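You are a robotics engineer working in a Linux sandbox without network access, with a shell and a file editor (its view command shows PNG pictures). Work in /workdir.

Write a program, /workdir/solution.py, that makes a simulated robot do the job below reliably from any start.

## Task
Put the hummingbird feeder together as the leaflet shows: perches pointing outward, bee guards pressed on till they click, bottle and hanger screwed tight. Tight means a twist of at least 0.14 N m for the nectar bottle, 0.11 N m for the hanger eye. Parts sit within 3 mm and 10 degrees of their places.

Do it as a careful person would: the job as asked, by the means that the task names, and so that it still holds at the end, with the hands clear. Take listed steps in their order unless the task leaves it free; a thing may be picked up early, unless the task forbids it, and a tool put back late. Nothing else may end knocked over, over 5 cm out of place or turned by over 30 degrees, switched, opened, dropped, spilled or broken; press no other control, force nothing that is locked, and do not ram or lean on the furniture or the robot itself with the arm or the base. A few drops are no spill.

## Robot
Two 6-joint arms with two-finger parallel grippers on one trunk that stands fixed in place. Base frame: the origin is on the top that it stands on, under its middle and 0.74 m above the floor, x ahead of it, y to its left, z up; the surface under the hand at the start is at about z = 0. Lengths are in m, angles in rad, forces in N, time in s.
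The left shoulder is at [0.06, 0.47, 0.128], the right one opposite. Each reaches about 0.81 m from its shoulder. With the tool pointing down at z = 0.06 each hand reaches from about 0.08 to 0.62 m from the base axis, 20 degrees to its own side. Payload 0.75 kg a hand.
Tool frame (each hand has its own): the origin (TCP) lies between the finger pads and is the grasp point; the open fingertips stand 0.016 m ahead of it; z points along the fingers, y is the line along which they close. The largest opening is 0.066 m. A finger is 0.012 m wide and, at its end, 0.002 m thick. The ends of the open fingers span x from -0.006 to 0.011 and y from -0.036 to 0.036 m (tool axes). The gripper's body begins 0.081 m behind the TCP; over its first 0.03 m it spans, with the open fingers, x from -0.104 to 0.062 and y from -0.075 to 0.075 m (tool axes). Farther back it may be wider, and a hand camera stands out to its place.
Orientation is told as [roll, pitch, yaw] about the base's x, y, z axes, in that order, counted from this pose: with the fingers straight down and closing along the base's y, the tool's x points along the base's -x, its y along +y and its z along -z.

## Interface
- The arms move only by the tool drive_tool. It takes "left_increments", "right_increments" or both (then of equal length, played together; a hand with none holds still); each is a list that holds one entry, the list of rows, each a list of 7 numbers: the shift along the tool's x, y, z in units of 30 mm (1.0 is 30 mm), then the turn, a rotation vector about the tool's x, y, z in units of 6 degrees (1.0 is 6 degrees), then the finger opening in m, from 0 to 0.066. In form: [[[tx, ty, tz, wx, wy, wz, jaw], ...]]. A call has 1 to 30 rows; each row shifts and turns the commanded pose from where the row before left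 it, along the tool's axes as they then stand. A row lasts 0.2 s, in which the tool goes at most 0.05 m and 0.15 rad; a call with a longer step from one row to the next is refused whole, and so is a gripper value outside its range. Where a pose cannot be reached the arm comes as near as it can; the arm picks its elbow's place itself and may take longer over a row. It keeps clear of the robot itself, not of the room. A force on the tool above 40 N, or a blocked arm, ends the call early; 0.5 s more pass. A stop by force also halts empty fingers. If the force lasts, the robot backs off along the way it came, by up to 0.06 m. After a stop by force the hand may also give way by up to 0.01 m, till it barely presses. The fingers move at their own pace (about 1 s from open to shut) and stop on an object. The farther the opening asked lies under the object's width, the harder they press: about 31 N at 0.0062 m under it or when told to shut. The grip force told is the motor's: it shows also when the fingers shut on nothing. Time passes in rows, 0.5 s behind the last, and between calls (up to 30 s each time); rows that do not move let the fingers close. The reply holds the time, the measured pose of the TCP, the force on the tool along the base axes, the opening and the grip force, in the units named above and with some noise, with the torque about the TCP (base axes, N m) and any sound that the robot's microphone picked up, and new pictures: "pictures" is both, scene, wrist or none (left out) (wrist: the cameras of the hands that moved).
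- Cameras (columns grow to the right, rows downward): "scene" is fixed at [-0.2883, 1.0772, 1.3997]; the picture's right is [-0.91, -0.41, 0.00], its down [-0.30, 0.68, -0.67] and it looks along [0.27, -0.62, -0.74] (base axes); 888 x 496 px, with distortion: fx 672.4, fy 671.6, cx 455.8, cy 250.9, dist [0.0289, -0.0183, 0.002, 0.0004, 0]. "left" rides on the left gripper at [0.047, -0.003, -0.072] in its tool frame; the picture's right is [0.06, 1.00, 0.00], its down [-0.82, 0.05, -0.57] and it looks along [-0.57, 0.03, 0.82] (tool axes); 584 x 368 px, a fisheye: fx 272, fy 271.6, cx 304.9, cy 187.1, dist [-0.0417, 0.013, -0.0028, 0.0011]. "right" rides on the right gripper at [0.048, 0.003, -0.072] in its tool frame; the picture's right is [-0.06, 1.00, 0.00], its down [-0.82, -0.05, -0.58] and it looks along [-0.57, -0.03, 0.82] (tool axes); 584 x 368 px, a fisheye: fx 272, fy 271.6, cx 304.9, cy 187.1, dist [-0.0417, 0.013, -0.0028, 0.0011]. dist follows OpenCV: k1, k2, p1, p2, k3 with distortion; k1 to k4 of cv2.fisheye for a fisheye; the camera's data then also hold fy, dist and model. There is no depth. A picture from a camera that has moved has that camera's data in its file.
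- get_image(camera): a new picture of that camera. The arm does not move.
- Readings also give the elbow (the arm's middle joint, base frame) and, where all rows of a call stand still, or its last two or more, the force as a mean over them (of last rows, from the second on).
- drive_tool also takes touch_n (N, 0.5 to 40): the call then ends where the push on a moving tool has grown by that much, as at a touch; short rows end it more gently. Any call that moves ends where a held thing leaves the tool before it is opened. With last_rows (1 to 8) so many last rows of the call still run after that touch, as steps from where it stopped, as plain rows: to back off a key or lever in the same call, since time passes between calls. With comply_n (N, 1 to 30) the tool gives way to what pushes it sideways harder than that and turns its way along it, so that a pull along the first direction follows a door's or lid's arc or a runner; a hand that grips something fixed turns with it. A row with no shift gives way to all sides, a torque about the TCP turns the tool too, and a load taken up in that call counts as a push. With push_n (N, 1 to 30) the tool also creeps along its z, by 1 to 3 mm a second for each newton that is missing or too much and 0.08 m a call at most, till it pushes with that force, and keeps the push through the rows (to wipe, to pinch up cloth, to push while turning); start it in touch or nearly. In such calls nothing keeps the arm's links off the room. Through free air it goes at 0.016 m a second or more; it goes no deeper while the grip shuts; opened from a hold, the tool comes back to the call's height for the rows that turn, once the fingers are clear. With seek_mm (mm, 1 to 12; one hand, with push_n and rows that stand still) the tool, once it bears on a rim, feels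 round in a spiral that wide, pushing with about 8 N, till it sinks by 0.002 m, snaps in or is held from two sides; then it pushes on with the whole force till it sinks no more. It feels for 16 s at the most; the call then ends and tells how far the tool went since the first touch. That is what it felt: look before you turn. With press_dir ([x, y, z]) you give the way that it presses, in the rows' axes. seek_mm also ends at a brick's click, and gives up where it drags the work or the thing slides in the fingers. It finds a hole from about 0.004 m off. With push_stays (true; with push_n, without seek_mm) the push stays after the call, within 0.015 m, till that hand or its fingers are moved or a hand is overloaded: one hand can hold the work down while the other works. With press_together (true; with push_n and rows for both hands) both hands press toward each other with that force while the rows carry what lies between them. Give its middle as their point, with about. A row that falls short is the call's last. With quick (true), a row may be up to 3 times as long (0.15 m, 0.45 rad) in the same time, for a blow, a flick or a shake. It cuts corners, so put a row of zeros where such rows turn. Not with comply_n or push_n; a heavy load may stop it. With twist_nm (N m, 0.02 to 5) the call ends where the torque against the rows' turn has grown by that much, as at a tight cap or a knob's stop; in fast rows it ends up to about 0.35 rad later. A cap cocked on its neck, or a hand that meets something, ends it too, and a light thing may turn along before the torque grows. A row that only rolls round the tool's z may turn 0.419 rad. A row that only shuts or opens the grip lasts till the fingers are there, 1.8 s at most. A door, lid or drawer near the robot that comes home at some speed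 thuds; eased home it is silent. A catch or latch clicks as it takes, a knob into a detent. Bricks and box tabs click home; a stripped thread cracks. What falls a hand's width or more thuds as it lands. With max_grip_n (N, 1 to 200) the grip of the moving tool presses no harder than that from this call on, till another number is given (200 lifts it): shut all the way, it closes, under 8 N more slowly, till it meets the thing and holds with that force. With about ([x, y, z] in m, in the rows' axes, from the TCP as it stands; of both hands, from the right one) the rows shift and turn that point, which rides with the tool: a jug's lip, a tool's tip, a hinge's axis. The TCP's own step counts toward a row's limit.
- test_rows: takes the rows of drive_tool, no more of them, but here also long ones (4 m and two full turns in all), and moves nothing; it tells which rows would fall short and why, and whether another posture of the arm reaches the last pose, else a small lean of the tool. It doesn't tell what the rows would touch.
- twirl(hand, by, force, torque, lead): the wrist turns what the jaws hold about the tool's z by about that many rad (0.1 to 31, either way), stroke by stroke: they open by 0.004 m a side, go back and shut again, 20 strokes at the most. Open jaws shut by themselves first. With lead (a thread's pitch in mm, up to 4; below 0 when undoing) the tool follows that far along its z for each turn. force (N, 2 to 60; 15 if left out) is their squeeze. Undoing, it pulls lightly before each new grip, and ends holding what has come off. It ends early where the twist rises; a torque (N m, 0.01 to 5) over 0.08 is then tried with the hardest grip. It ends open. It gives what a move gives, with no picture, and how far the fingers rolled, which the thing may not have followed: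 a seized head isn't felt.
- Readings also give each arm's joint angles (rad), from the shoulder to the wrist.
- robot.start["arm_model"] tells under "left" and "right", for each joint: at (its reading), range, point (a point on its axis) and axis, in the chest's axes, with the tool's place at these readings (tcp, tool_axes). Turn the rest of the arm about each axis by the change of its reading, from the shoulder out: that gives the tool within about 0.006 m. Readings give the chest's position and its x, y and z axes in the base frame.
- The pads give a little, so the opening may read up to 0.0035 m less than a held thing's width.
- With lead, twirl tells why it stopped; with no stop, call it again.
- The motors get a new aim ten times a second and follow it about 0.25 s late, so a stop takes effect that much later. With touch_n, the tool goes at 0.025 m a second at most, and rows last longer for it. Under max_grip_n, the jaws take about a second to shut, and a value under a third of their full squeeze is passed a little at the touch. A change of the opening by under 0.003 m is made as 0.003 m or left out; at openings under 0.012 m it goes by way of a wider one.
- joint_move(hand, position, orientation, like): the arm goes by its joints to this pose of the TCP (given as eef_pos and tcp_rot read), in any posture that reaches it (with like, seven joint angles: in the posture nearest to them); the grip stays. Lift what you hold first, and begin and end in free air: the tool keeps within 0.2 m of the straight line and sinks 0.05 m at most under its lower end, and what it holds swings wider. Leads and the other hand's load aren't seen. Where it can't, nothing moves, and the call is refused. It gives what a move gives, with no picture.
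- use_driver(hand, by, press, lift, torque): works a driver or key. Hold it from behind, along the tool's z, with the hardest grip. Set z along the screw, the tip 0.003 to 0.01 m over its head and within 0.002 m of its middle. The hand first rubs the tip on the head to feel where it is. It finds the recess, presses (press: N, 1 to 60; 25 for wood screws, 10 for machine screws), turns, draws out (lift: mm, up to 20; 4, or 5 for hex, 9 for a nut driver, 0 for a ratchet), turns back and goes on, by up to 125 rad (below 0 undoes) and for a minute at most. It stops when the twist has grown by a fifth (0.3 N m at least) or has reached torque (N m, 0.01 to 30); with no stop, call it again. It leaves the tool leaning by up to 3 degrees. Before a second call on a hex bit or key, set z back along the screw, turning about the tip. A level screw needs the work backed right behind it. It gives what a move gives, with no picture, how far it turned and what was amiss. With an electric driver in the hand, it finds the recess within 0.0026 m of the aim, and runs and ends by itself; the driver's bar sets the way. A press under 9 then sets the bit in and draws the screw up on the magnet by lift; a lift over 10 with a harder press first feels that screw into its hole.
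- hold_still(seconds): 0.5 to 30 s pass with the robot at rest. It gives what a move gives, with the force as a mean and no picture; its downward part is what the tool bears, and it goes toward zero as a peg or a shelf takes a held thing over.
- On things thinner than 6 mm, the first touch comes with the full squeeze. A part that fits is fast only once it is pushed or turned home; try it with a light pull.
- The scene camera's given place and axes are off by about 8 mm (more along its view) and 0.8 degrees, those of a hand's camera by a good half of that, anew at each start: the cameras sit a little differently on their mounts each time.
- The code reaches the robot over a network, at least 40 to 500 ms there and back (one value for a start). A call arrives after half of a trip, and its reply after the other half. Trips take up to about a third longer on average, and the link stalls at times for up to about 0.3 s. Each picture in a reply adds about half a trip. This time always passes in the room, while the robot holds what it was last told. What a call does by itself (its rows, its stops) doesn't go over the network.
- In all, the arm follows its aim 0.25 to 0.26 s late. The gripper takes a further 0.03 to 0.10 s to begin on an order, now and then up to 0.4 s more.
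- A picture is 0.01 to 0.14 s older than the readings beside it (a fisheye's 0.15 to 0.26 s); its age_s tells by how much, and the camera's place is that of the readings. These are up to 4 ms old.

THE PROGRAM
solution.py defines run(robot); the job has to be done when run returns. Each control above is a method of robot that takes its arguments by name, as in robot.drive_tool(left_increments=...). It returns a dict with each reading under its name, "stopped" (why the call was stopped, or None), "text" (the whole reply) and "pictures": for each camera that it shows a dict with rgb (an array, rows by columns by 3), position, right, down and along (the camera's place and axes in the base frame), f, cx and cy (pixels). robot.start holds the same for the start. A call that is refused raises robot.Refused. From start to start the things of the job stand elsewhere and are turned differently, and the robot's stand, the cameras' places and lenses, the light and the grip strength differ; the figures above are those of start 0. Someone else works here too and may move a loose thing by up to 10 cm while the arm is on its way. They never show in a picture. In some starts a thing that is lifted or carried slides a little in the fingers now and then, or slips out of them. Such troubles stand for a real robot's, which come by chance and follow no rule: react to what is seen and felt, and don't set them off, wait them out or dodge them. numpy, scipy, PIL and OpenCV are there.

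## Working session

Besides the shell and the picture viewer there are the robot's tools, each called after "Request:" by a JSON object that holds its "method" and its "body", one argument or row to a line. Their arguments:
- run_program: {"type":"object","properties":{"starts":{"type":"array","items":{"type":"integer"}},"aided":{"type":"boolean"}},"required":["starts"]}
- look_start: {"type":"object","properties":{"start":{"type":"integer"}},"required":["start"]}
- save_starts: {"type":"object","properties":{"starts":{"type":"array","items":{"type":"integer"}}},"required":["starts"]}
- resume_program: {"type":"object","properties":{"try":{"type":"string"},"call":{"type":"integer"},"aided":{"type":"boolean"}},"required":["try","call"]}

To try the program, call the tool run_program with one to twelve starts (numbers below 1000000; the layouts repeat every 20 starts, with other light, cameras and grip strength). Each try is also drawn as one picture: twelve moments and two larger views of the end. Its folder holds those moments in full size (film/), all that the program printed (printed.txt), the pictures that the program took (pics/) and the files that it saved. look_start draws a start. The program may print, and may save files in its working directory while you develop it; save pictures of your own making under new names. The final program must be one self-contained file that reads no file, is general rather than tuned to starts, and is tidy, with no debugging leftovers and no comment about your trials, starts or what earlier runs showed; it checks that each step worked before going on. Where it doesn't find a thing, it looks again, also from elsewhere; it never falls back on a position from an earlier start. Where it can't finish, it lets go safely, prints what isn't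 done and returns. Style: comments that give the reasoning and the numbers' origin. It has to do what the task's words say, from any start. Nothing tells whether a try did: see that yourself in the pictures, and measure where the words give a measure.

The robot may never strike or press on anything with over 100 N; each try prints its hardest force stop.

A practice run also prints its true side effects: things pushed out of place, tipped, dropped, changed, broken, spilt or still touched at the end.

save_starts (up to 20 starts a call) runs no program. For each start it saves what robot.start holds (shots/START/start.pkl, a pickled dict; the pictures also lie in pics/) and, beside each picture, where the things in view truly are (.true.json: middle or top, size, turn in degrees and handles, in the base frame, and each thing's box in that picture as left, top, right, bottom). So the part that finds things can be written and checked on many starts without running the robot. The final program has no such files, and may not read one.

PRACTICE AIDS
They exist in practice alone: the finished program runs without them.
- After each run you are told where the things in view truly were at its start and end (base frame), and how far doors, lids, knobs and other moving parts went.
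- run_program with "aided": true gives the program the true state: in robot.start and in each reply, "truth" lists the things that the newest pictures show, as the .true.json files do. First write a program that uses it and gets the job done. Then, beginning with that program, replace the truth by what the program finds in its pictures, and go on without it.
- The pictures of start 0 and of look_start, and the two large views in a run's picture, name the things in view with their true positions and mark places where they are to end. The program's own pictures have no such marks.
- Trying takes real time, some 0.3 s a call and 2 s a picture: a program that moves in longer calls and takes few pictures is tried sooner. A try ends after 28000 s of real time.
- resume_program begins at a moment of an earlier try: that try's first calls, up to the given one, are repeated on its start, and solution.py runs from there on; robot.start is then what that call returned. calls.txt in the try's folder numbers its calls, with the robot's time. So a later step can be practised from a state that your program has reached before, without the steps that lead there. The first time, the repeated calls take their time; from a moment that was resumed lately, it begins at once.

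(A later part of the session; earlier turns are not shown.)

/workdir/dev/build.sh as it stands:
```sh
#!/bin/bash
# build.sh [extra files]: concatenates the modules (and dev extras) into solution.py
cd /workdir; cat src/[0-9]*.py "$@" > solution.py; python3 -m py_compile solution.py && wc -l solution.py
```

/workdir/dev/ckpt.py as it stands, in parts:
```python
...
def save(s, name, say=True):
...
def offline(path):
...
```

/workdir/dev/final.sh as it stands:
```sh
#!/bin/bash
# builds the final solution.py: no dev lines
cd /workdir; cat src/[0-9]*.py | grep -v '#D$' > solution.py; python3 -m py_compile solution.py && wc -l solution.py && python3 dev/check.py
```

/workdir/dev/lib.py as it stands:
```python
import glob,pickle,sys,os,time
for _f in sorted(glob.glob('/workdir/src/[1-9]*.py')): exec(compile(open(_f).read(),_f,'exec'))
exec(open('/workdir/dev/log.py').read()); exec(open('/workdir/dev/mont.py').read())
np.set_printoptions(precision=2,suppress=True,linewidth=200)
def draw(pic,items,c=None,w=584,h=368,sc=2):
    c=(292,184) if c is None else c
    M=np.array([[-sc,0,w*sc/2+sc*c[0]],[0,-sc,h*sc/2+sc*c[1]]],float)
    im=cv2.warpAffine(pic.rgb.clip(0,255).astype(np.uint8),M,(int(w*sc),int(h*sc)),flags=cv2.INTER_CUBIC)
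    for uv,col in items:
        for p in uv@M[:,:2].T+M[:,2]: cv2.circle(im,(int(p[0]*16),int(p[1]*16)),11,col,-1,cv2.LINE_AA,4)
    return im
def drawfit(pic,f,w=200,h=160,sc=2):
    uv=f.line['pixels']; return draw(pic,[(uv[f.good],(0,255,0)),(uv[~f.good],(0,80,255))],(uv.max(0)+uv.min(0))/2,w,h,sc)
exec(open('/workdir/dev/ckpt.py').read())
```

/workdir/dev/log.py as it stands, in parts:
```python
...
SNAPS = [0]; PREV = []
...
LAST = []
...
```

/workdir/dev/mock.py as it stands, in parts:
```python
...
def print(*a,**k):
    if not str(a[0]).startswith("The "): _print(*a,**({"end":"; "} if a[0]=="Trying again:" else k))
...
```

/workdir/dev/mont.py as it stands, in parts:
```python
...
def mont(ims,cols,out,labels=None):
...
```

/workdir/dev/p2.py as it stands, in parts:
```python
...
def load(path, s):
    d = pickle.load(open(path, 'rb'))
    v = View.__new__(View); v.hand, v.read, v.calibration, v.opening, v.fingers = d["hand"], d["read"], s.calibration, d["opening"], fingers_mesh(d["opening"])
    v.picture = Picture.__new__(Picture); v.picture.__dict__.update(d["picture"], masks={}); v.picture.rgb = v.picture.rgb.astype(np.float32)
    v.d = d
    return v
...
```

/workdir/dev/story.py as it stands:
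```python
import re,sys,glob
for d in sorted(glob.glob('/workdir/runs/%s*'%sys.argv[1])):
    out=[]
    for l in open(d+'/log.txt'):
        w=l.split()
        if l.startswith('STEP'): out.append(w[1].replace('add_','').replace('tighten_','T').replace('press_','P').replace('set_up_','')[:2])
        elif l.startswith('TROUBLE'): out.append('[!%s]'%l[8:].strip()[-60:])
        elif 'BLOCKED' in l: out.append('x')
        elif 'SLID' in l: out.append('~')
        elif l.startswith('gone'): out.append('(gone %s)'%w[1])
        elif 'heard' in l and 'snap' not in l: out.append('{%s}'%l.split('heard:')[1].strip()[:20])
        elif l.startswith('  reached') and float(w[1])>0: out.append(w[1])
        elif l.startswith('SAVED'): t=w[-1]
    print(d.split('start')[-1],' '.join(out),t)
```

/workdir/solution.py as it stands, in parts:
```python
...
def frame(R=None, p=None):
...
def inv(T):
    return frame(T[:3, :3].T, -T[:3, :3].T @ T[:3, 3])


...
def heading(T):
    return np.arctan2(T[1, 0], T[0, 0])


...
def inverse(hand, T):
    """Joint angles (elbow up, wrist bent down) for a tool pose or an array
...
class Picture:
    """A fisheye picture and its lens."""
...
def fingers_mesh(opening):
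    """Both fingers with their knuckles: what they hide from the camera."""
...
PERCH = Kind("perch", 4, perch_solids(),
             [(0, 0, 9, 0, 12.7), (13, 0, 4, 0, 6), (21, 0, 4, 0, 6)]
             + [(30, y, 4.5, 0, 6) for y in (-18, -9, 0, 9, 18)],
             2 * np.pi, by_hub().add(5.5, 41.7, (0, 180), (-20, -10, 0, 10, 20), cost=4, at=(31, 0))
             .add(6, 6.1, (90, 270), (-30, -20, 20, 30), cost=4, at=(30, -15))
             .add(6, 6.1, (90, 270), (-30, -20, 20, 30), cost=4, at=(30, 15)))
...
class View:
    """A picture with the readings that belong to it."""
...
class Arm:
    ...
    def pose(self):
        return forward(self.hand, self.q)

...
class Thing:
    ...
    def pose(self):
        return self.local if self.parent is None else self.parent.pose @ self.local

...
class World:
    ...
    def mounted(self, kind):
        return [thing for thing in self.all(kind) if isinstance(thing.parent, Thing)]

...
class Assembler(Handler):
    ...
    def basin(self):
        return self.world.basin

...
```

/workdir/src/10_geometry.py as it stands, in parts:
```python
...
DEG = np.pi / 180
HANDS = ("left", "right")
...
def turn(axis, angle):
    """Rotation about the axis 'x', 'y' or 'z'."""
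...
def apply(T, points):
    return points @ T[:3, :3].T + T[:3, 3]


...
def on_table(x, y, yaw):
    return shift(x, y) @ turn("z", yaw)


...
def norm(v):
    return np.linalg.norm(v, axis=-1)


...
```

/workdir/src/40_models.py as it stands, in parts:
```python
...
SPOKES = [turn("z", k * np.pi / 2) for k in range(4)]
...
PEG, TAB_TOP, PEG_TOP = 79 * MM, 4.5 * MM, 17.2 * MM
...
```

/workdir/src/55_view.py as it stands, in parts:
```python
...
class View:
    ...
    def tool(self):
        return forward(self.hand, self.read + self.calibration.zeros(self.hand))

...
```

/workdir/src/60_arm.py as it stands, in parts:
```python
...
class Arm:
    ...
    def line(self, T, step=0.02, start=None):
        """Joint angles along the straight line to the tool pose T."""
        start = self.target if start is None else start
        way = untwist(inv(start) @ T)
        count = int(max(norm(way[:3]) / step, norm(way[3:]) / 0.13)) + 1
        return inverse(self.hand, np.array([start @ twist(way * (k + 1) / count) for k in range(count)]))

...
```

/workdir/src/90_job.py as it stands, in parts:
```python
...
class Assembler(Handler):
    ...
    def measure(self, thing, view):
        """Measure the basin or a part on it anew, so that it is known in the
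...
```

View /workdir/pics/a.png

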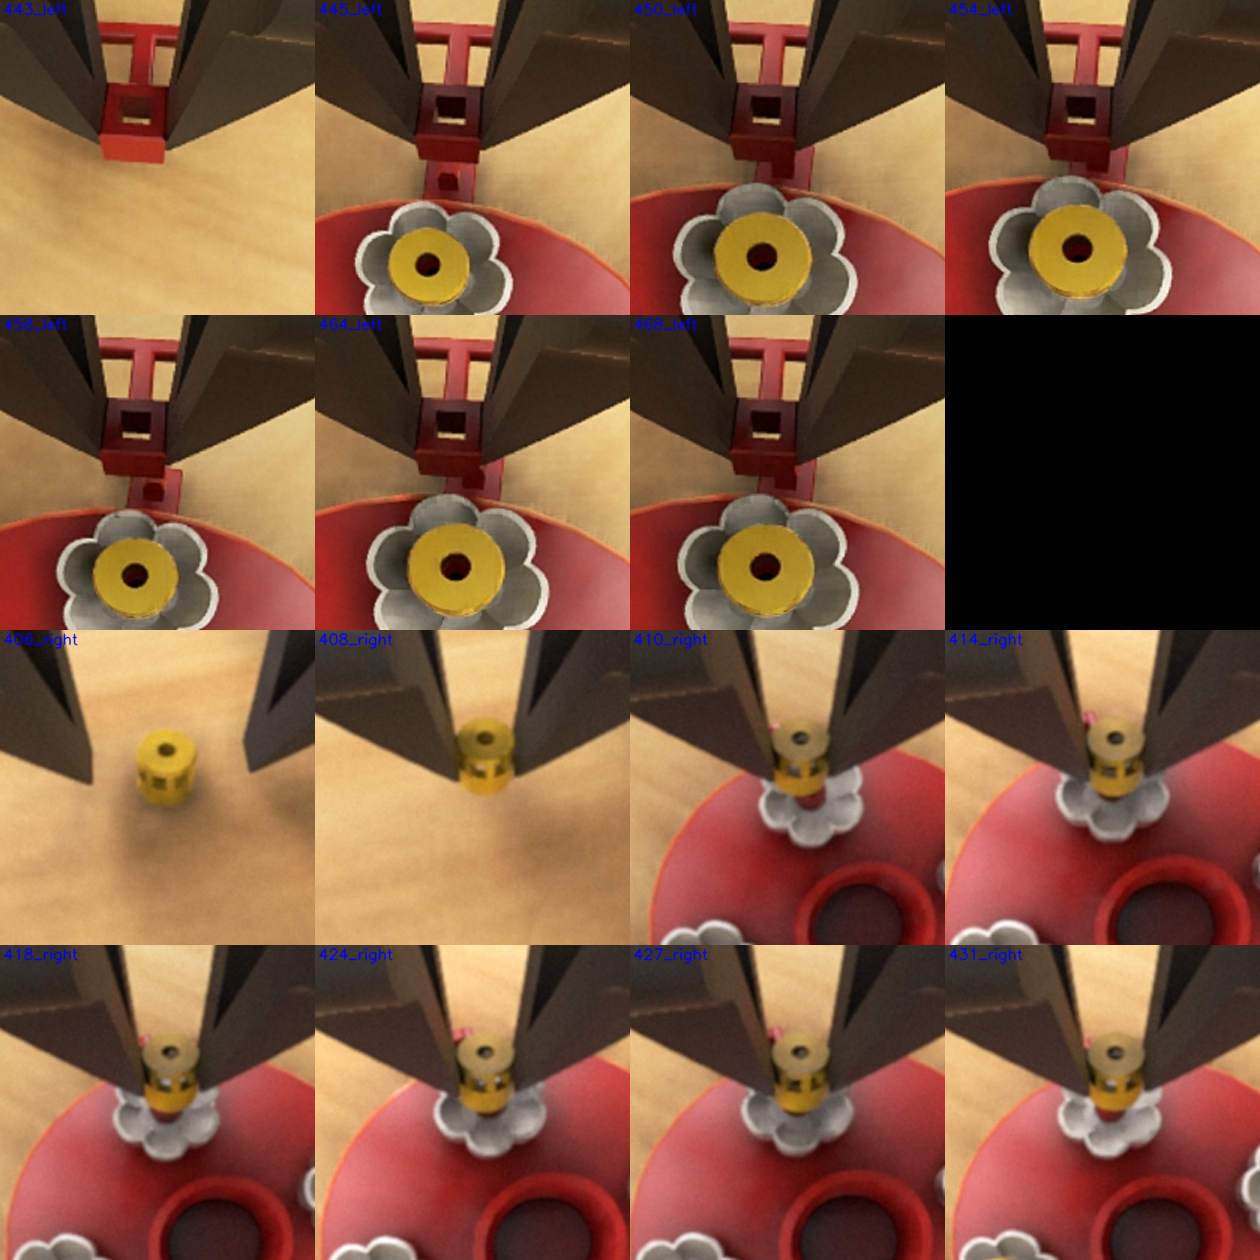

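```bash
cd /workdir && cat > dev/x6.py <<'E'

_ns = Assembler.next_step
def _next(s):
    step = _ns(s)
    return None if step is None or step.__name__ == "add_bottle" else step
Assembler.next_step = _next
_ms = Assembler.measure
def _measure(s, thing, view):
    LAST[:] = [view]
    if s.arms[HANDS.index(view.hand)].held: save(s, "m%03d" % (SNAPS[0] + 1), False)
    return _ms(s, thing, view)
Assembler.measure = _measure
open("/workdir_nonexistent") if False else None
E
sed -i '$d' dev/x6.py; dev/build.sh dev/log.py dev/ckpt.py dev/x6.py
```

```text
2508 solution.py
```

Request:
{"method": "run_program", "body": {
  "starts": [100,102,103,107],
  "aided": true
}}

```text
start 100: the program ran to its end; ended at 1175 s after 494 calls; force stops 0; side effects: none; picture: runs/036_start100/film.png
truly, at the start (base frame, m): feeder basin middle [0.195, -0.144, 0.023], turned 163.0 degrees; feeder flower middle [0.347, -0.071, 0.005], turned -111.0 degrees; feeder perch middle [0.436, 0.228, 0.007], turned -11.0 degrees; feeder flower middle [0.364, 0.234, 0.005], turned -50.0 degrees; feeder perch middle [0.262, 0.356, 0.007], turned -40.0 degrees; feeder flower middle [0.209, 0.175, 0.005], turned 164.0 degrees; feeder perch middle [0.465, 0.137, 0.007], turned -123.0 degrees; feeder flower middle [0.424, 0.017, 0.005], turned -174.0 degrees; feeder perch middle [0.533, 0.04, 0.007], turned -91.0 degrees; ant moat middle [0.484, -0.1, 0.012], turned 99.0 degrees; bee guard middle [0.452, -0.322, 0.008], turned -113.0 degrees; bee guard middle [0.329, -0.29, 0.008], turned -17.0 degrees; bee guard middle [0.119, -0.281, 0.008], turned -77.0 degrees; bee guard middle [0.601, -0.303, 0.008], turned -107.0 degrees; nectar bottle middle [0.442, -0.268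, 0.028], turned -101.0 degrees; hanger eye middle [0.116, -0.333, 0.007], turned 25.0 degrees
truly, at the end (base frame, m): feeder basin middle [0.2, -0.007, 0.023], turned 133.0 degrees; feeder flower middle [0.231, -0.04, 0.033], turned -97.0 degrees; feeder perch middle [0.133, -0.07, 0.011], turned -137.0 degrees; feeder flower middle [0.233, 0.024, 0.033], turned -26.0 degrees; feeder perch middle [0.267, 0.057, 0.011], turned 43.0 degrees; feeder flower middle [0.168, 0.027, 0.033], turned 158.0 degrees; feeder perch middle [0.137, 0.06, 0.011], turned 133.0 degrees; feeder flower middle [0.166, -0.039, 0.033], turned -147.0 degrees; feeder perch middle [0.263, -0.073, 0.011], turned -47.0 degrees; ant moat middle [0.484, -0.1, 0.012], turned 99.0 degrees; bee guard middle [0.232, -0.04, 0.041], turned -74.0 degrees; bee guard middle [0.167, -0.038, 0.041], turned 13.0 degrees; bee guard middle [0.168, 0.027, 0.041], turned -39.0 degrees; bee guard middle [0.233, 0.025, 0.041], turned -62.0 degrees; nectar bottle middle [0.449, -0.316, 0.028], turned -156.0 degrees; hanger eye middle [0.116, -0.333, 0.007], turned 25.0 degrees
Trying again: the flower is no longer there
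Not put on or not fast: 1 nectar bottle, 1 ant moat, 1 hanger eye

start 102: the program ran to its end; ended at 1174 s after 489 calls; force stops 0; side effects: none; picture: runs/036_start102/film.png
truly, at the start (base frame, m): feeder basin middle [0.265, 0.068, 0.023], turned 12.0 degrees; feeder flower middle [0.106, 0.322, 0.005], turned 57.0 degrees; feeder perch middle [0.392, 0.272, 0.007], turned -68.0 degrees; feeder flower middle [0.418, 0.041, 0.005], turned 166.0 degrees; feeder perch middle [0.556, 0.002, 0.007], turned 35.0 degrees; feeder flower middle [0.243, 0.289, 0.005], turned -28.0 degrees; feeder perch middle [0.417, 0.119, 0.007], turned 137.0 degrees; feeder flower middle [0.326, 0.355, 0.005], turned -63.0 degrees; feeder perch middle [0.398, 0.372, 0.007], turned -143.0 degrees; ant moat middle [0.474, -0.404, 0.012], turned 18.0 degrees; bee guard middle [0.423, -0.178, 0.008], turned 165.0 degrees; bee guard middle [0.227, -0.231, 0.008], turned -166.0 degrees; bee guard middle [0.231, -0.073, 0.008], turned -78.0 degrees; bee guard middle [0.124, -0.242, 0.008], turned -167.0 degrees; nectar bottle middle [0.539, -0.24, 0.028], turned -15.0 degrees; hanger eye middle [0.442, -0.031, 0.007], turned -54.0 degrees
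truly, at the end (base frame, m): feeder basin middle [0.206, -0.021, 0.023], turned 42.0 degrees; feeder flower middle [0.24, 0.01, 0.033], turned 52.0 degrees; feeder perch middle [0.275, 0.04, 0.011], turned 42.0 degrees; feeder flower middle [0.236, -0.056, 0.033], turned 142.0 degrees; feeder perch middle [0.267, -0.089, 0.011], turned -48.0 degrees; feeder flower middle [0.172, -0.051, 0.033], turned 31.0 degrees; feeder perch middle [0.137, -0.082, 0.011], turned -138.0 degrees; feeder flower middle [0.176, 0.013, 0.033], turned -118.0 degrees; feeder perch middle [0.144, 0.048, 0.011], turned 132.0 degrees; ant moat middle [0.474, -0.404, 0.012], turned 18.0 degrees; bee guard middle [0.24, 0.01, 0.041], turned -166.0 degrees; bee guard middle [0.237, -0.055, 0.041], turned -147.0 degrees; bee guard middle [0.175, 0.014, 0.041], turned -83.0 degrees; bee guard middle [0.172, -0.051, 0.041], turned -168.0 degrees; nectar bottle middle [0.539, -0.24, 0.028], turned -15.0 degrees; hanger eye middle [0.442, -0.031, 0.007], turned -54.0 degrees
Not put on or not fast: 1 nectar bottle, 1 ant moat, 1 hanger eye

start 103: the program ran to its end; ended at 1059 s after 483 calls; force stops 0; side effects: none; picture: runs/036_start103/film.png
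truly, at the start (base frame, m): feeder basin middle [0.4, -0.017, 0.023], turned -60.0 degrees; feeder flower middle [0.163, 0.347, 0.005], turned -106.0 degrees; feeder perch middle [0.279, 0.271, 0.007], turned 69.0 degrees; feeder flower middle [0.241, 0.117, 0.005], turned 150.0 degrees; feeder perch middle [0.505, 0.347, 0.007], turned 87.0 degrees; feeder flower middle [0.356, 0.337, 0.005], turned 54.0 degrees; feeder perch middle [0.379, 0.241, 0.007], turned 11.0 degrees; feeder flower middle [0.423, 0.311, 0.005], turned -34.0 degrees; feeder perch middle [0.427, 0.149, 0.007], turned 55.0 degrees; ant moat middle [0.425, -0.355, 0.012], turned -97.0 degrees; bee guard middle [0.463, -0.165, 0.008], turned 74.0 degrees; bee guard middle [0.346, -0.259, 0.008], turned -55.0 degrees; bee guard middle [0.373, -0.189, 0.008], turned 141.0 degrees; bee guard middle [0.526, -0.189, 0.008], turned -7.0 degrees; nectar bottle middle [0.234, -0.156, 0.028], turned 75.0 degrees; hanger eye middle [0.458, -0.268, 0.007], turned -9.0 degrees
truly, at the end (base frame, m): feeder basin middle [0.216, -0.001, 0.023], turned -47.0 degrees; feeder flower middle [0.185, 0.032, 0.033], turned -117.0 degrees; feeder perch middle [0.154, 0.066, 0.011], turned 133.0 degrees; feeder flower middle [0.247, -0.035, 0.033], turned 83.0 degrees; feeder perch middle [0.284, 0.062, 0.011], turned 43.0 degrees; feeder flower middle [0.25, 0.03, 0.033], turned -7.0 degrees; feeder perch middle [0.149, -0.063, 0.011], turned -137.0 degrees; feeder flower middle [0.183, -0.033, 0.033], turned -87.0 degrees; feeder perch middle [0.279, -0.068, 0.011], turned -47.0 degrees; ant moat middle [0.425, -0.355, 0.012], turned -97.0 degrees; bee guard middle [0.185, 0.033, 0.041], turned 107.0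 degrees; bee guard middle [0.183, -0.032, 0.041], turned -19.0 degrees; bee guard middle [0.248, -0.035, 0.041], turned 167.0 degrees; bee guard middle [0.25, 0.03, 0.041], turned 29.0 degrees; nectar bottle middle [0.234, -0.156, 0.028], turned 75.0 degrees; hanger eye middle [0.458, -0.268, 0.007], turned -9.0 degrees
Not put on or not fast: 1 nectar bottle, 1 ant moat, 1 hanger eye

start 107: the program ran to its end; ended at 1494 s after 652 calls; force stops 0; side effects: none; picture: runs/036_start107/film.png
truly, at the start (base frame, m): feeder basin middle [0.191, 0.029, 0.023], turned 4.0 degrees; feeder flower middle [0.421, 0.39, 0.005], turned -101.0 degrees; feeder perch middle [0.374, 0.184, 0.007], turned 26.0 degrees; feeder flower middle [0.231, 0.351, 0.005], turned -62.0 degrees; feeder perch middle [0.19, 0.444, 0.007], turned 30.0 degrees; feeder flower middle [0.599, 0.348, 0.005], turned -115.0 degrees; feeder perch middle [0.223, 0.241, 0.007], turned -128.0 degrees; feeder flower middle [0.456, 0.158, 0.005], turned -145.0 degrees; feeder perch middle [0.417, 0.093, 0.007], turned 166.0 degrees; ant moat middle [0.521, 0.033, 0.012], turned 32.0 degrees; bee guard middle [0.528, -0.161, 0.008], turned -52.0 degrees; bee guard middle [0.323, 0.03, 0.008], turned -12.0 degrees; bee guard middle [0.428, -0.377, 0.008], turned 167.0 degrees; bee guard middle [0.35, -0.177, 0.008], turned 134.0 degrees; nectar bottle middle [0.477, -0.196, 0.028], turned 148.0 degrees; hanger eye middle [0.427, -0.461, 0.007], turned -135.0 degrees
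truly, at the end (base frame, m): feeder basin middle [0.207, -0.02, 0.023], turned 47.0 degrees; feeder flower middle [0.174, 0.011, 0.033], turned -153.0 degrees; feeder perch middle [0.27, 0.047, 0.011], turned 47.0 degrees; feeder flower middle [0.239, 0.013, 0.033], turned -42.0 degrees; feeder perch middle [0.274, -0.083, 0.011], turned -43.0 degrees; feeder flower middle [0.176, -0.053, 0.033], turned 177.0 degrees; feeder perch middle [0.14, 0.043, 0.011], turned 137.0 degrees; feeder flower middle [0.241, -0.052, 0.033], turned 146.0 degrees; feeder perch middle [0.144, -0.086, 0.011], turned -133.0 degrees; ant moat middle [0.521, 0.033, 0.012], turned 32.0 degrees; bee guard middle [0.174, 0.012, 0.041], turned -10.0 degrees; bee guard middle [0.239, 0.014, 0.041], turned -22.0 degrees; bee guard middle [0.24, -0.051, 0.041], turned -130.0 degrees; bee guard middle [0.175, -0.053, 0.041], turned 164.0 degrees; nectar bottle middle [0.435, -0.235, 0.028], turned -156.0 degrees; hanger eye middle [0.427, -0.461, 0.007], turned -135.0 degrees
Trying again: a bee guard is not to be found
Not put on or not fast: 1 nectar bottle, 1 ant moat, 1 hanger eye
```

```bash
cd /workdir && cp dev/sol_035.py solution.py
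python3 dev/story.py 036; cat > dev/t29.py <<'E'
exec(open('/workdir/dev/lib.py').read())
import json
LOG=sys.stdout
def snap(*a,**k): return 0
def view_of(s,run,name,opening):
    d=json.load(open(f'/workdir/runs/{run}/pics/{name}.json')); d['rgb']=cv2.imread(f'/workdir/runs/{run}/pics/{name}.png')[...,::-1]
    hand=name.split('_')[1]; U,_,V=np.linalg.svd(np.array([d['right'],d['down'],d['along']]).T)
    v=View.__new__(View); v.hand,v.calibration,v.picture,v.fingers,v.opening=hand,s.calibration,Picture(d),fingers_mesh(opening),opening
    v.read=inverse(hand,frame(U@V,d['position'])@inv(s.calibration.seat[hand])); return v
if __name__=='__main__':
  ims=[]
  for st,names in (('102',['445_left','450_left']),('100',['514_left','517_left'])):
    f=sorted(glob.glob(f'/workdir/runs/036_start{st}/m*.pkl'))[-1]; s=offline(f)
    for t in s.world.mounted(PERCH): s.world.things.remove(t)
    for n in names:
        v=view_of(s,'035_start'+st,n,0.0128); print(n,v.read,s.basin.pose[:3,3],np.degrees(heading(s.basin.pose)))
        ims.append(draw(v.picture,[],sc=1.15))
  mont(ims,2,'/workdir/pics/a.png')
E
python3 dev/t29.py
```

```text
100 st (gone bee) ba fl (gone flower) [!the flower is no longer there 399.4] fl fl fl fl gu gu gu gu pe pe ~ pe pe 1168.9
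102 st ba fl fl fl fl gu gu Pg gu Pg gu pe pe pe pe 1168.1
103 st ba (gone nectar) fl fl fl fl gu gu gu gu pe pe pe pe 1053.1
107 st ba fl fl fl fl gu gu gu gu [!a bee guard is not to be found 936.2] gu x x ~ Pg pe pe pe pe 1487.9
445_left [ 1.42  0.78  0.96  0.02  1.36 -0.95] [ 0.21 -0.02 -0.  ] 43.42454778899294
450_left [ 1.41  0.82  0.93  0.03  1.36 -0.9 ] [ 0.21 -0.02 -0.  ] 43.42454778899294
514_left [ 1.41  0.74  1.01  0.02  1.42 -1.04] [ 0.21 -0.01 -0.  ] 44.49039370580324
517_left [ 1.4   0.79  0.96  0.02  1.43 -0.97] [ 0.21 -0.01 -0.  ] 44.49039370580324
```

```bash
cd /workdir && cat > dev/t30.py <<'E'
__name__='x'; exec(open('/workdir/dev/t29.py').read())
FITS=[]
def snap(n,v,fits=()): FITS[:]=fits; return 0
ims=[]
num=lambda f:int(f.split('/')[-1].split('_')[0])
for st,a,b in (('102',425,454),('100',495,521)):
    f=sorted(glob.glob(f'/workdir/runs/036_start{st}/m*.pkl'))[-1]; s=offline(f)
    for t in s.world.mounted(PERCH): s.world.things.remove(t)
    held=s.arms[0].held
    s.world.things.remove(held)
    for p in sorted(glob.glob(f'/workdir/runs/035_start{st}/pics/*.png'),key=num):
        if not a<=num(p)<=b: continue
        n=p.split('/')[-1][:-4]; v=view_of(s,'035_start'+st,n,0.0128)
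        if norm((v.tool-s.basin.pose)[:2,3])>0.1: continue
        print(n,end=' ')
        try: print(s.measure(s.basin,v),s.basin.pose[:3,3]*1e3,np.degrees(heading(s.basin.pose)).round(1))
        except Trouble as e: print(e)
        if num(p) in (445,450,514,517):
            f=FITS[0]; uv=f.line['pixels']; ims.append(draw(v.picture,[(uv[f.good],(0,255,0)),(uv[~f.good],(0,80,255))],c=(292,80),w=340,h=170,sc=2))
mont(ims,2,'/workdir/pics/a.png')
E
python3 dev/t30.py
```

```text
Traceback (most recent call last):
  File "/workdir/dev/t30.py", line 10, in <module>
    s.world.things.remove(held)
    ~~~~~~~~~~~~~~~~~~~~~^^^^^^
ValueError: list.remove(x): x not in list
```

```bash
cd /workdir && sed -i 's/    held=s.arms\[0\].held/    held=s.arms[0].held or s.arms[1].held/' dev/t30.py && python3 dev/t30.py
```

```text
426_left   see basin share 0.53 0.68 n 31 tries 26 z -0.5 tilt [ 1. -5.] d [ 2.9  3.9 -0.4] 0
True [208.88 -14.34  -0.48] 43.0
429_left   see basin share 0.75 0.72 n 41 tries 8 z -0.7 tilt [ 3. -9.] d [ 0.2 -0.4 -0.3] 0
True [209.13 -14.74  -0.75] 43.2
434_left   see basin share 0.94 0.76 n 58 tries 1 z -0.8 tilt [ 3. -6.] d [ 0.8 -1.  -0. ] 0
True [209.85 -15.71  -0.76] 43.5
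445_left   see basin share 0.87 0.75 n 158 tries 2 z -1.5 tilt [ 3. -2.] d [-0.7  0.2 -0.8] 0
True [209.08 -15.39  -1.54] 43.6
450_left   see basin share 0.89 0.69 n 163 tries 1 z -0.6 tilt [3. 1.] d [-0.2  0.2  1. ] 0
True [208.87 -15.15  -0.57] 43.8
454_left   see basin share 0.79 0.78 n 145 tries 1 z -0.9 tilt [ 2. -2.] d [-0.  -0.1 -0.3] 0
True [208.87 -15.28  -0.89] 43.7
497_left   see basin share 0.57 0.65 n 39 tries 38 z -0.3 tilt [-7.  2.] d [ 0.6 -4.4  0.9] 0
True [207.11 -11.27  -0.28] 44.6
503_left   see basin share 0.77 0.64 n 46 tries 8 z -4.4 tilt [-16.  -9.] d [-2.7 -4.7 -4.1] 0
True [204.48 -16.29  -4.39] 44.0
514_left   see basin share 0.72 0.51 n 113 tries 8 z 0.2 tilt [4. 5.] d [2.4 3.6 4.6] 0
True [207.01 -12.15   0.18] 44.1
517_left   see basin share 0.79 0.62 n 136 tries 5 z -0.0 tilt [-0. -0.] d [ 0.1  1.4 -0.2] 0
True [207.09 -10.91  -0.  ] 44.6
521_left   see basin share 0.84 0.60 n 149 tries 1 z -0.3 tilt [-0. -1.] d [-0.3 -0.  -0.3] 0
True [206.83 -10.95  -0.27] 44.9
```

```bash
cd /workdir && cat > dev/t31.py <<'E'
__name__='x'; exec(open('/workdir/dev/t29.py').read())
FITS=[]; LOG=open(os.devnull,'w')
def snap(n,v,fits=()): FITS[:]=fits; return 0
for st,names,true in (('102',['445_left','450_left','458_left'],(.2089,-.0152,43.7)),('100',['514_left','517_left','521_left'],(.207,-.011,44.7))):
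    f=sorted(glob.glob(f'/workdir/runs/036_start{st}/m*.pkl'))[-1]; s=offline(f)
    for t in s.world.mounted(PERCH): s.world.things.remove(t)
    s.world.things.remove(s.arms[0].held or s.arms[1].held)
    for n in names:
        v=view_of(s,'035_start'+st,n,0.0128); T=on_table(true[0],true[1],true[2]*DEG)
        peg=min((apply(sp,np.r_[PEG,0,PEG_TOP]) for sp in SPOKES),key=lambda p:norm(apply(T,p)-v.tool[:3,3]))
        print(st,n,end=': ')
        for dy in range(-5,6):
            s.basin.local=T@turn('z',dy*DEG)
            try: s.measure(s.basin,v); print('%+d>%+.1f(%.2f)'%(dy,1e3*np.cross(peg/PEG,apply(inv(T)@s.basin.pose,peg)-peg)[2],FITS[0].share),end=' ')
            except Trouble: print('T',end=' ')
        print()
E
python3 dev/t31.py
```

```text
102 445_left: -5>+0.1(0.82) -4>+0.1(0.83) -3>+0.1(0.84) -2>+0.1(0.85) -1>+0.1(0.84) +0>+0.1(0.85) +1>+0.1(0.87) +2>+0.1(0.86) +3>+0.1(0.86) +4>+0.2(0.86) +5>+5.6(0.77) 
102 450_left: -5>-0.1(0.82) -4>-0.1(0.82) -3>+0.0(0.86) -2>+0.0(0.86) -1>+0.0(0.88) +0>+0.0(0.91) +1>+0.1(0.89) +2>+0.1(0.87) +3>+5.0(0.84) +4>+5.0(0.85) +5>+5.0(0.85) 
102 458_left: -5>+0.0(0.81) -4>+0.0(0.83) -3>-0.0(0.84) -2>+0.0(0.84) -1>+0.0(0.84) +0>+0.0(0.85) +1>+0.1(0.83) +2>+0.1(0.85) +3>+0.1(0.84) +4>-0.0(0.85) +5>+5.1(0.74) 
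100 514_left: -5>-4.2(0.72) -4>-3.7(0.77) -3>+0.0(0.89) -2>+0.0(0.90) -1>+0.0(0.91) +0>+0.0(0.92) +1>+0.0(0.92) +2>+0.0(0.93) +3>+6.0(0.78) +4>+6.0(0.79) +5>+6.0(0.79) 
100 517_left: -5>-4.3(0.69) -4>-0.2(0.77) -3>-0.2(0.79) -2>-0.2(0.79) -1>-0.2(0.78) +0>+0.1(0.76) +1>-0.2(0.78) +2>+0.2(0.74) +3>+0.3(0.75) +4>+5.1(0.75) +5>+5.1(0.74) 
100 521_left: -5>-4.2(0.68) -4>+0.0(0.81) -3>+0.0(0.83) -2>+0.0(0.82) -1>+0.0(0.85) +0>+0.0(0.83) +1>+0.1(0.83) +2>+0.1(0.84) +3>+0.0(0.84) +4>+0.0(0.84) +5>+5.2(0.73) 
```

View /workdir/pics/a.png

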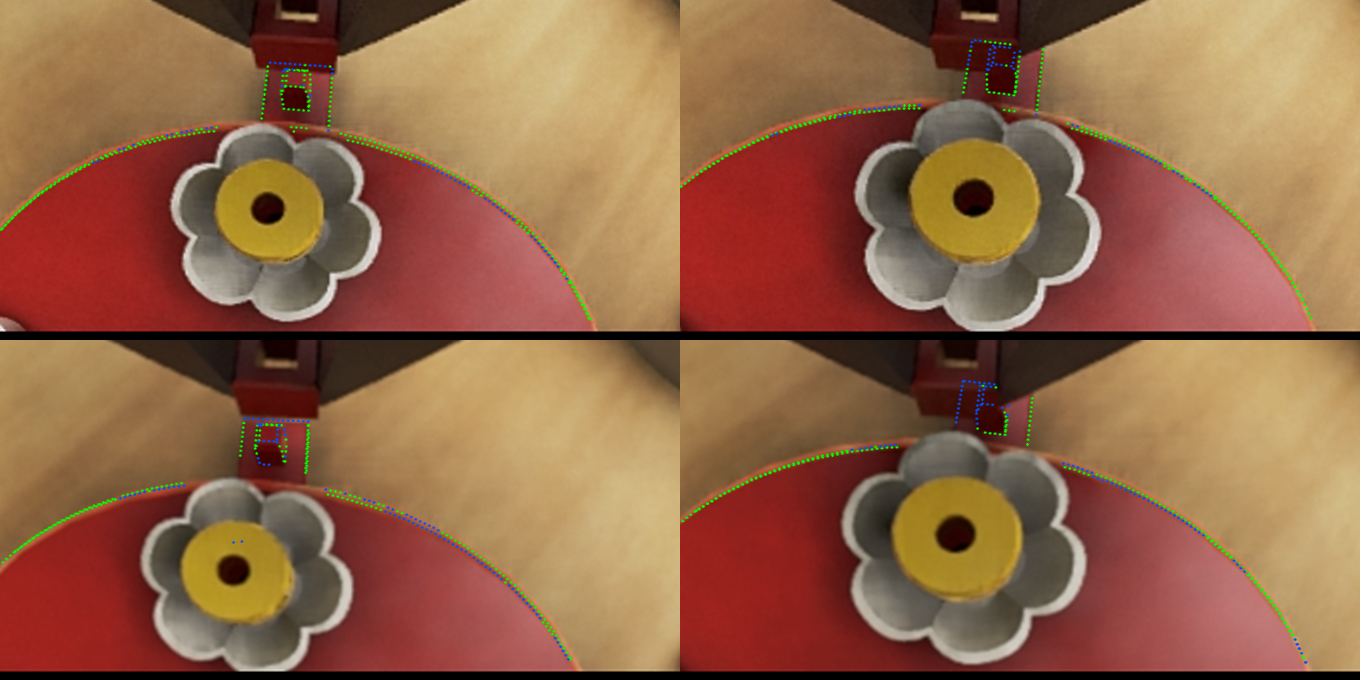

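```bash
cd /workdir && ls && ls src dev && wc -l solution.py src/* && cmp solution.py dev/sol_035.py && echo same; cat dev/t31.py; cat dev/t29.py
```

```text
__pycache__
dev
pics
runs
shots
snaps
solution.py
src
start0
dev:
ba.py
build.sh
bundle.py
check.py
ckpt.py
dbg.py
dwell.py
e1.py
e2.py
e3.py
e4.py
ends.py
endstate.py
final.sh
geo_basin.py
kin.py
lib.py
lineup.py
log.py
mm.sh
mock.py
mont.py
near.pkl
p1.py
p2.py
p3.py
p4.py
p5.py
parts0.py
perches.py
pm.py
sm.py
sol_029.py
sol_034.py
sol_035.py
story.py
sub.py
t1.py
t10.py
t11.py
t12.py
t13.py
t14.py
t15.py
t16.py
t17.py
t18.py
t19.py
t2.py
t20.py
t21.py
t22.py
t23.py
t24.py
t25.py
t26.py
t27.py
t28.py
t29.py
t3.py
t30.py
t31.py
t4.py
t5.py
t6.py
t7.py
t8.py
t9.py
views.py
vis0.py
why.py
x0.py
x1.py
x2.py
x3.py
x4.py
x5.py
x6.py

src:
10_geometry.py
20_kinematics.py
30_vision.py
35_hand.py
40_models.py
50_calibration.py
55_view.py
60_arm.py
65_world.py
70_motion.py
80_handling.py
90_job.py
  2359 solution.py
    96 src/10_geometry.py
    75 src/20_kinematics.py
   280 src/30_vision.py
    54 src/35_hand.py
   168 src/40_models.py
    87 src/50_calibration.py
   120 src/55_view.py
   190 src/60_arm.py
   239 src/65_world.py
   209 src/70_motion.py
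   234 src/80_handling.py
   643 src/90_job.py
  4754 total
same
__name__='x'; exec(open('/workdir/dev/t29.py').read())
FITS=[]; LOG=open(os.devnull,'w')
def snap(n,v,fits=()): FITS[:]=fits; return 0
for st,names,true in (('102',['445_left','450_left','458_left'],(.2089,-.0152,43.7)),('100',['514_left','517_left','521_left'],(.207,-.011,44.7))):
    f=sorted(glob.glob(f'/workdir/runs/036_start{st}/m*.pkl'))[-1]; s=offline(f)
    for t in s.world.mounted(PERCH): s.world.things.remove(t)
    s.world.things.remove(s.arms[0].held or s.arms[1].held)
    for n in names:
        v=view_of(s,'035_start'+st,n,0.0128); T=on_table(true[0],true[1],true[2]*DEG)
        peg=min((apply(sp,np.r_[PEG,0,PEG_TOP]) for sp in SPOKES),key=lambda p:norm(apply(T,p)-v.tool[:3,3]))
        print(st,n,end=': ')
        for dy in range(-5,6):
            s.basin.local=T@turn('z',dy*DEG)
            try: s.measure(s.basin,v); print('%+d>%+.1f(%.2f)'%(dy,1e3*np.cross(peg/PEG,apply(inv(T)@s.basin.pose,peg)-peg)[2],FITS[0].share),end=' ')
            except Trouble: print('T',end=' ')
        print()
exec(open('/workdir/dev/lib.py').read())
import json
LOG=sys.stdout
def snap(*a,**k): return 0
def view_of(s,run,name,opening):
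    d=json.load(open(f'/workdir/runs/{run}/pics/{name}.json')); d['rgb']=cv2.imread(f'/workdir/runs/{run}/pics/{name}.png')[...,::-1]
    hand=name.split('_')[1]; U,_,V=np.linalg.svd(np.array([d['right'],d['down'],d['along']]).T)
    v=View.__new__(View); v.hand,v.calibration,v.picture,v.fingers,v.opening=hand,s.calibration,Picture(d),fingers_mesh(opening),opening
    v.read=inverse(hand,frame(U@V,d['position'])@inv(s.calibration.seat[hand])); return v
if __name__=='__main__':
  ims=[]
  for st,names in (('102',['445_left','450_left']),('100',['514_left','517_left'])):
    f=sorted(glob.glob(f'/workdir/runs/036_start{st}/m*.pkl'))[-1]; s=offline(f)
    for t in s.world.mounted(PERCH): s.world.things.remove(t)
    for n in names:
        v=view_of(s,'035_start'+st,n,0.0128); print(n,v.read,s.basin.pose[:3,3],np.degrees(heading(s.basin.pose)))
        ims.append(draw(v.picture,[],sc=1.15))
  mont(ims,2,'/workdir/pics/a.png')
```

```bash
cd /workdir && grep -n "def measure" -A75 src/*.py | head -220
```

```text
src/90_job.py:267:    def measure(self, thing, view):
src/90_job.py-268-        """Measure the basin or a part on it anew, so that it is known in the
src/90_job.py-269-        same picture as what the hand holds. False if too little of it shows."""
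src/90_job.py-270-        shape, pose = thing.kind.close, thing.pose
src/90_job.py-271-        others = self.world.before(view, apply(pose, shape.middle), shape.radius, thing)
src/90_job.py-272-        outline = shape.mesh.outline(view.picture, inv(view.camera) @ pose, view.covers(others))
src/90_job.py-273-        if len(outline["pixels"]) < (70 if thing is self.basin else 55):
src/90_job.py-274-            return False
src/90_job.py-275-        middle = frame(p=apply(pose, shape.middle))
src/90_job.py-276-        first = thing.levelled if thing is self.basin else middle @ turn("z", heading(pose)) @ frame(p=-shape.middle)
src/90_job.py-277-        spread = np.r_[4 * MM, 4 * MM, 3 * MM, 0.01, 0.01, {BASIN: 0.04, EYE: 0.2}.get(thing.kind, 0.001)]
src/90_job.py-278-        axes = np.eye(3)
src/90_job.py-279-        if thing.fast or thing.kind is MOAT:
src/90_job.py-280-            # Its height is known, which keeps one rim from being taken for another.
src/90_job.py-281-            first[2, 3], spread[2], axes = LEVELS[thing.kind], 0.25 * MM, axes[:2]
src/90_job.py-282-        # A fit finds its way from some 3 mm off, so guesses lie 4 mm apart.
src/90_job.py-283-        near = [first, pose] + [frame(p=sign * 4 * MM * axis) @ first for axis in axes for sign in (1, -1)]
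src/90_job.py-284-        far = [frame(p=8 * MM * turn("z", k * np.pi / 6)[:3, 0]) @ first for k in range(12)]
src/90_job.py-285-        fits = []
src/90_job.py-286-        for guess in near + far:
src/90_job.py-287-            fits.append(view.fit(shape, guess, spread, others, reaches=(10, 7, 5, 3, 2, 2)))
src/90_job.py-288-            if max(fit.share for fit in fits) > (0.78 if len(fits) < len(near) else 0.6):
src/90_job.py-289-                break
src/90_job.py-290-        if thing is self.basin and max(fit.share for fit in fits) < 0.65:
src/90_job.py-291-            fits += self.world.seek_basin(view)
src/90_job.py-292-        most = max(fit.count for fit in fits)
src/90_job.py-293-        fit = max(fits, key=lambda fit: fit.share + fit.inner / 2 - (fit.count < most / 2))
src/90_job.py-294-        log("  see", thing.kind.name, "share %.2f %.2f n %d tries %d" % (fit.share, fit.inner, fit.count, len(fits)), "z %.1f" % (fit.place[2, 3] * 1e3), "tilt", (fit.place[2, :2] * 1e3).round(), "d", (apply(fit.place, shape.middle) - middle[:3, 3]).round(4) * 1e3, snap("see", view, [fit]))  #D
src/90_job.py-295-        if fit.share < 0.5:
src/90_job.py-296-            raise Trouble(f"the {thing.kind.name} is not where it was")
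src/90_job.py-297-        self.keep_on_axis(thing, fit.place)
src/90_job.py-298-        thing.view = view
src/90_job.py-299-        if norm((thing.pose - pose)[:2, 3]) > 0.025:
src/90_job.py-300-            raise Trouble(f"the {thing.kind.name} has been moved")
src/90_job.py-301-        return True
src/90_job.py-302-
src/90_job.py-303-    def take_for(self, kind):
src/90_job.py-304-        """Take a part so that it can be put on a vacant seat. If it lies out of
src/90_job.py-305-        that hand's reach or on a wrong side, it is first laid elsewhere."""
src/90_job.py-306-        def plan(thing):
src/90_job.py-307-            return self.plan(thing, base.pose @ seats, 0.0, *SEATS[kind][2:])
src/90_job.py-308-
src/90_job.py-309-        base, seats = self.vacant(kind)
src/90_job.py-310-        for fussy in (8, 8, 14, 14, np.inf):
src/90_job.py-311-            if not self.search(lambda: self.world.loose(kind), self.world.lost_at):
src/90_job.py-312-                raise Trouble(f"a {kind.name} is not to be found")
src/90_job.py-313-            # The one farthest to a side goes first, as it has the least choice of seats.
src/90_job.py-314-            things = sorted(self.world.loose(kind), key=lambda thing: -abs(thing.middle[1]))
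src/90_job.py-315-            for thing in things:
src/90_job.py-316-                move = plan(thing)
src/90_job.py-317-                if move and move.cost < fussy:
src/90_job.py-318-                    move = self.take(thing, lambda: plan(thing))
src/90_job.py-319-                    return move.arm, base, seats[move.goal]
src/90_job.py-320-            self.lay_aside(things[self.attempt % len(things)])
src/90_job.py-321-        raise Trouble(f"no way to take the {kind.name}")
src/90_job.py-322-
src/90_job.py-323-    def line_up(self, arm, base, seat, entry):
src/90_job.py-324-        """Bring the held part over its seat, just clear of what it goes onto,
src/90_job.py-325-        and return the tool's pose with the part home."""
src/90_job.py-326-        def home():
src/90_job.py-327-            return base.pose @ seat @ inv(thing.local)
src/90_job.py-328-
src/90_job.py-329-        thing, aside = arm.held, SEATS[arm.held.kind].aside
src/90_job.py-330-        view = self.travel(arm, shift(z=entry + 16 * MM) @ home() @ shift(-aside), look=True)
src/90_job.py-331-        if aside and not self.measure(base, view):
src/90_job.py-332-            raise Trouble(f"the {base.kind.name} is not to be seen")
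src/90_job.py-333-        for attempt in range(6):
src/90_job.py-334-            self.check_held(arm, view)
src/90_job.py-335-            if not aside:
src/90_job.py-336-                self.measure(base, view)
src/90_job.py-337-            off = (inv(base.pose @ seat) @ thing.pose)[:3, 3]
src/90_job.py-338-            log("  line up", off * 1e3)  #D
src/90_job.py-339-            if attempt and norm(off[:2]) < (0.6 + 0.1 * attempt) * MM:
src/90_job.py-340-                break
src/90_job.py-341-            arm.follow(arm.line(shift(z=entry + 13 * MM) @ home(), 0.01))
src/90_job.py-342-            arm.settle(shift(z=entry + 5 * MM) @ home(), thing.local[:3, 3])
```

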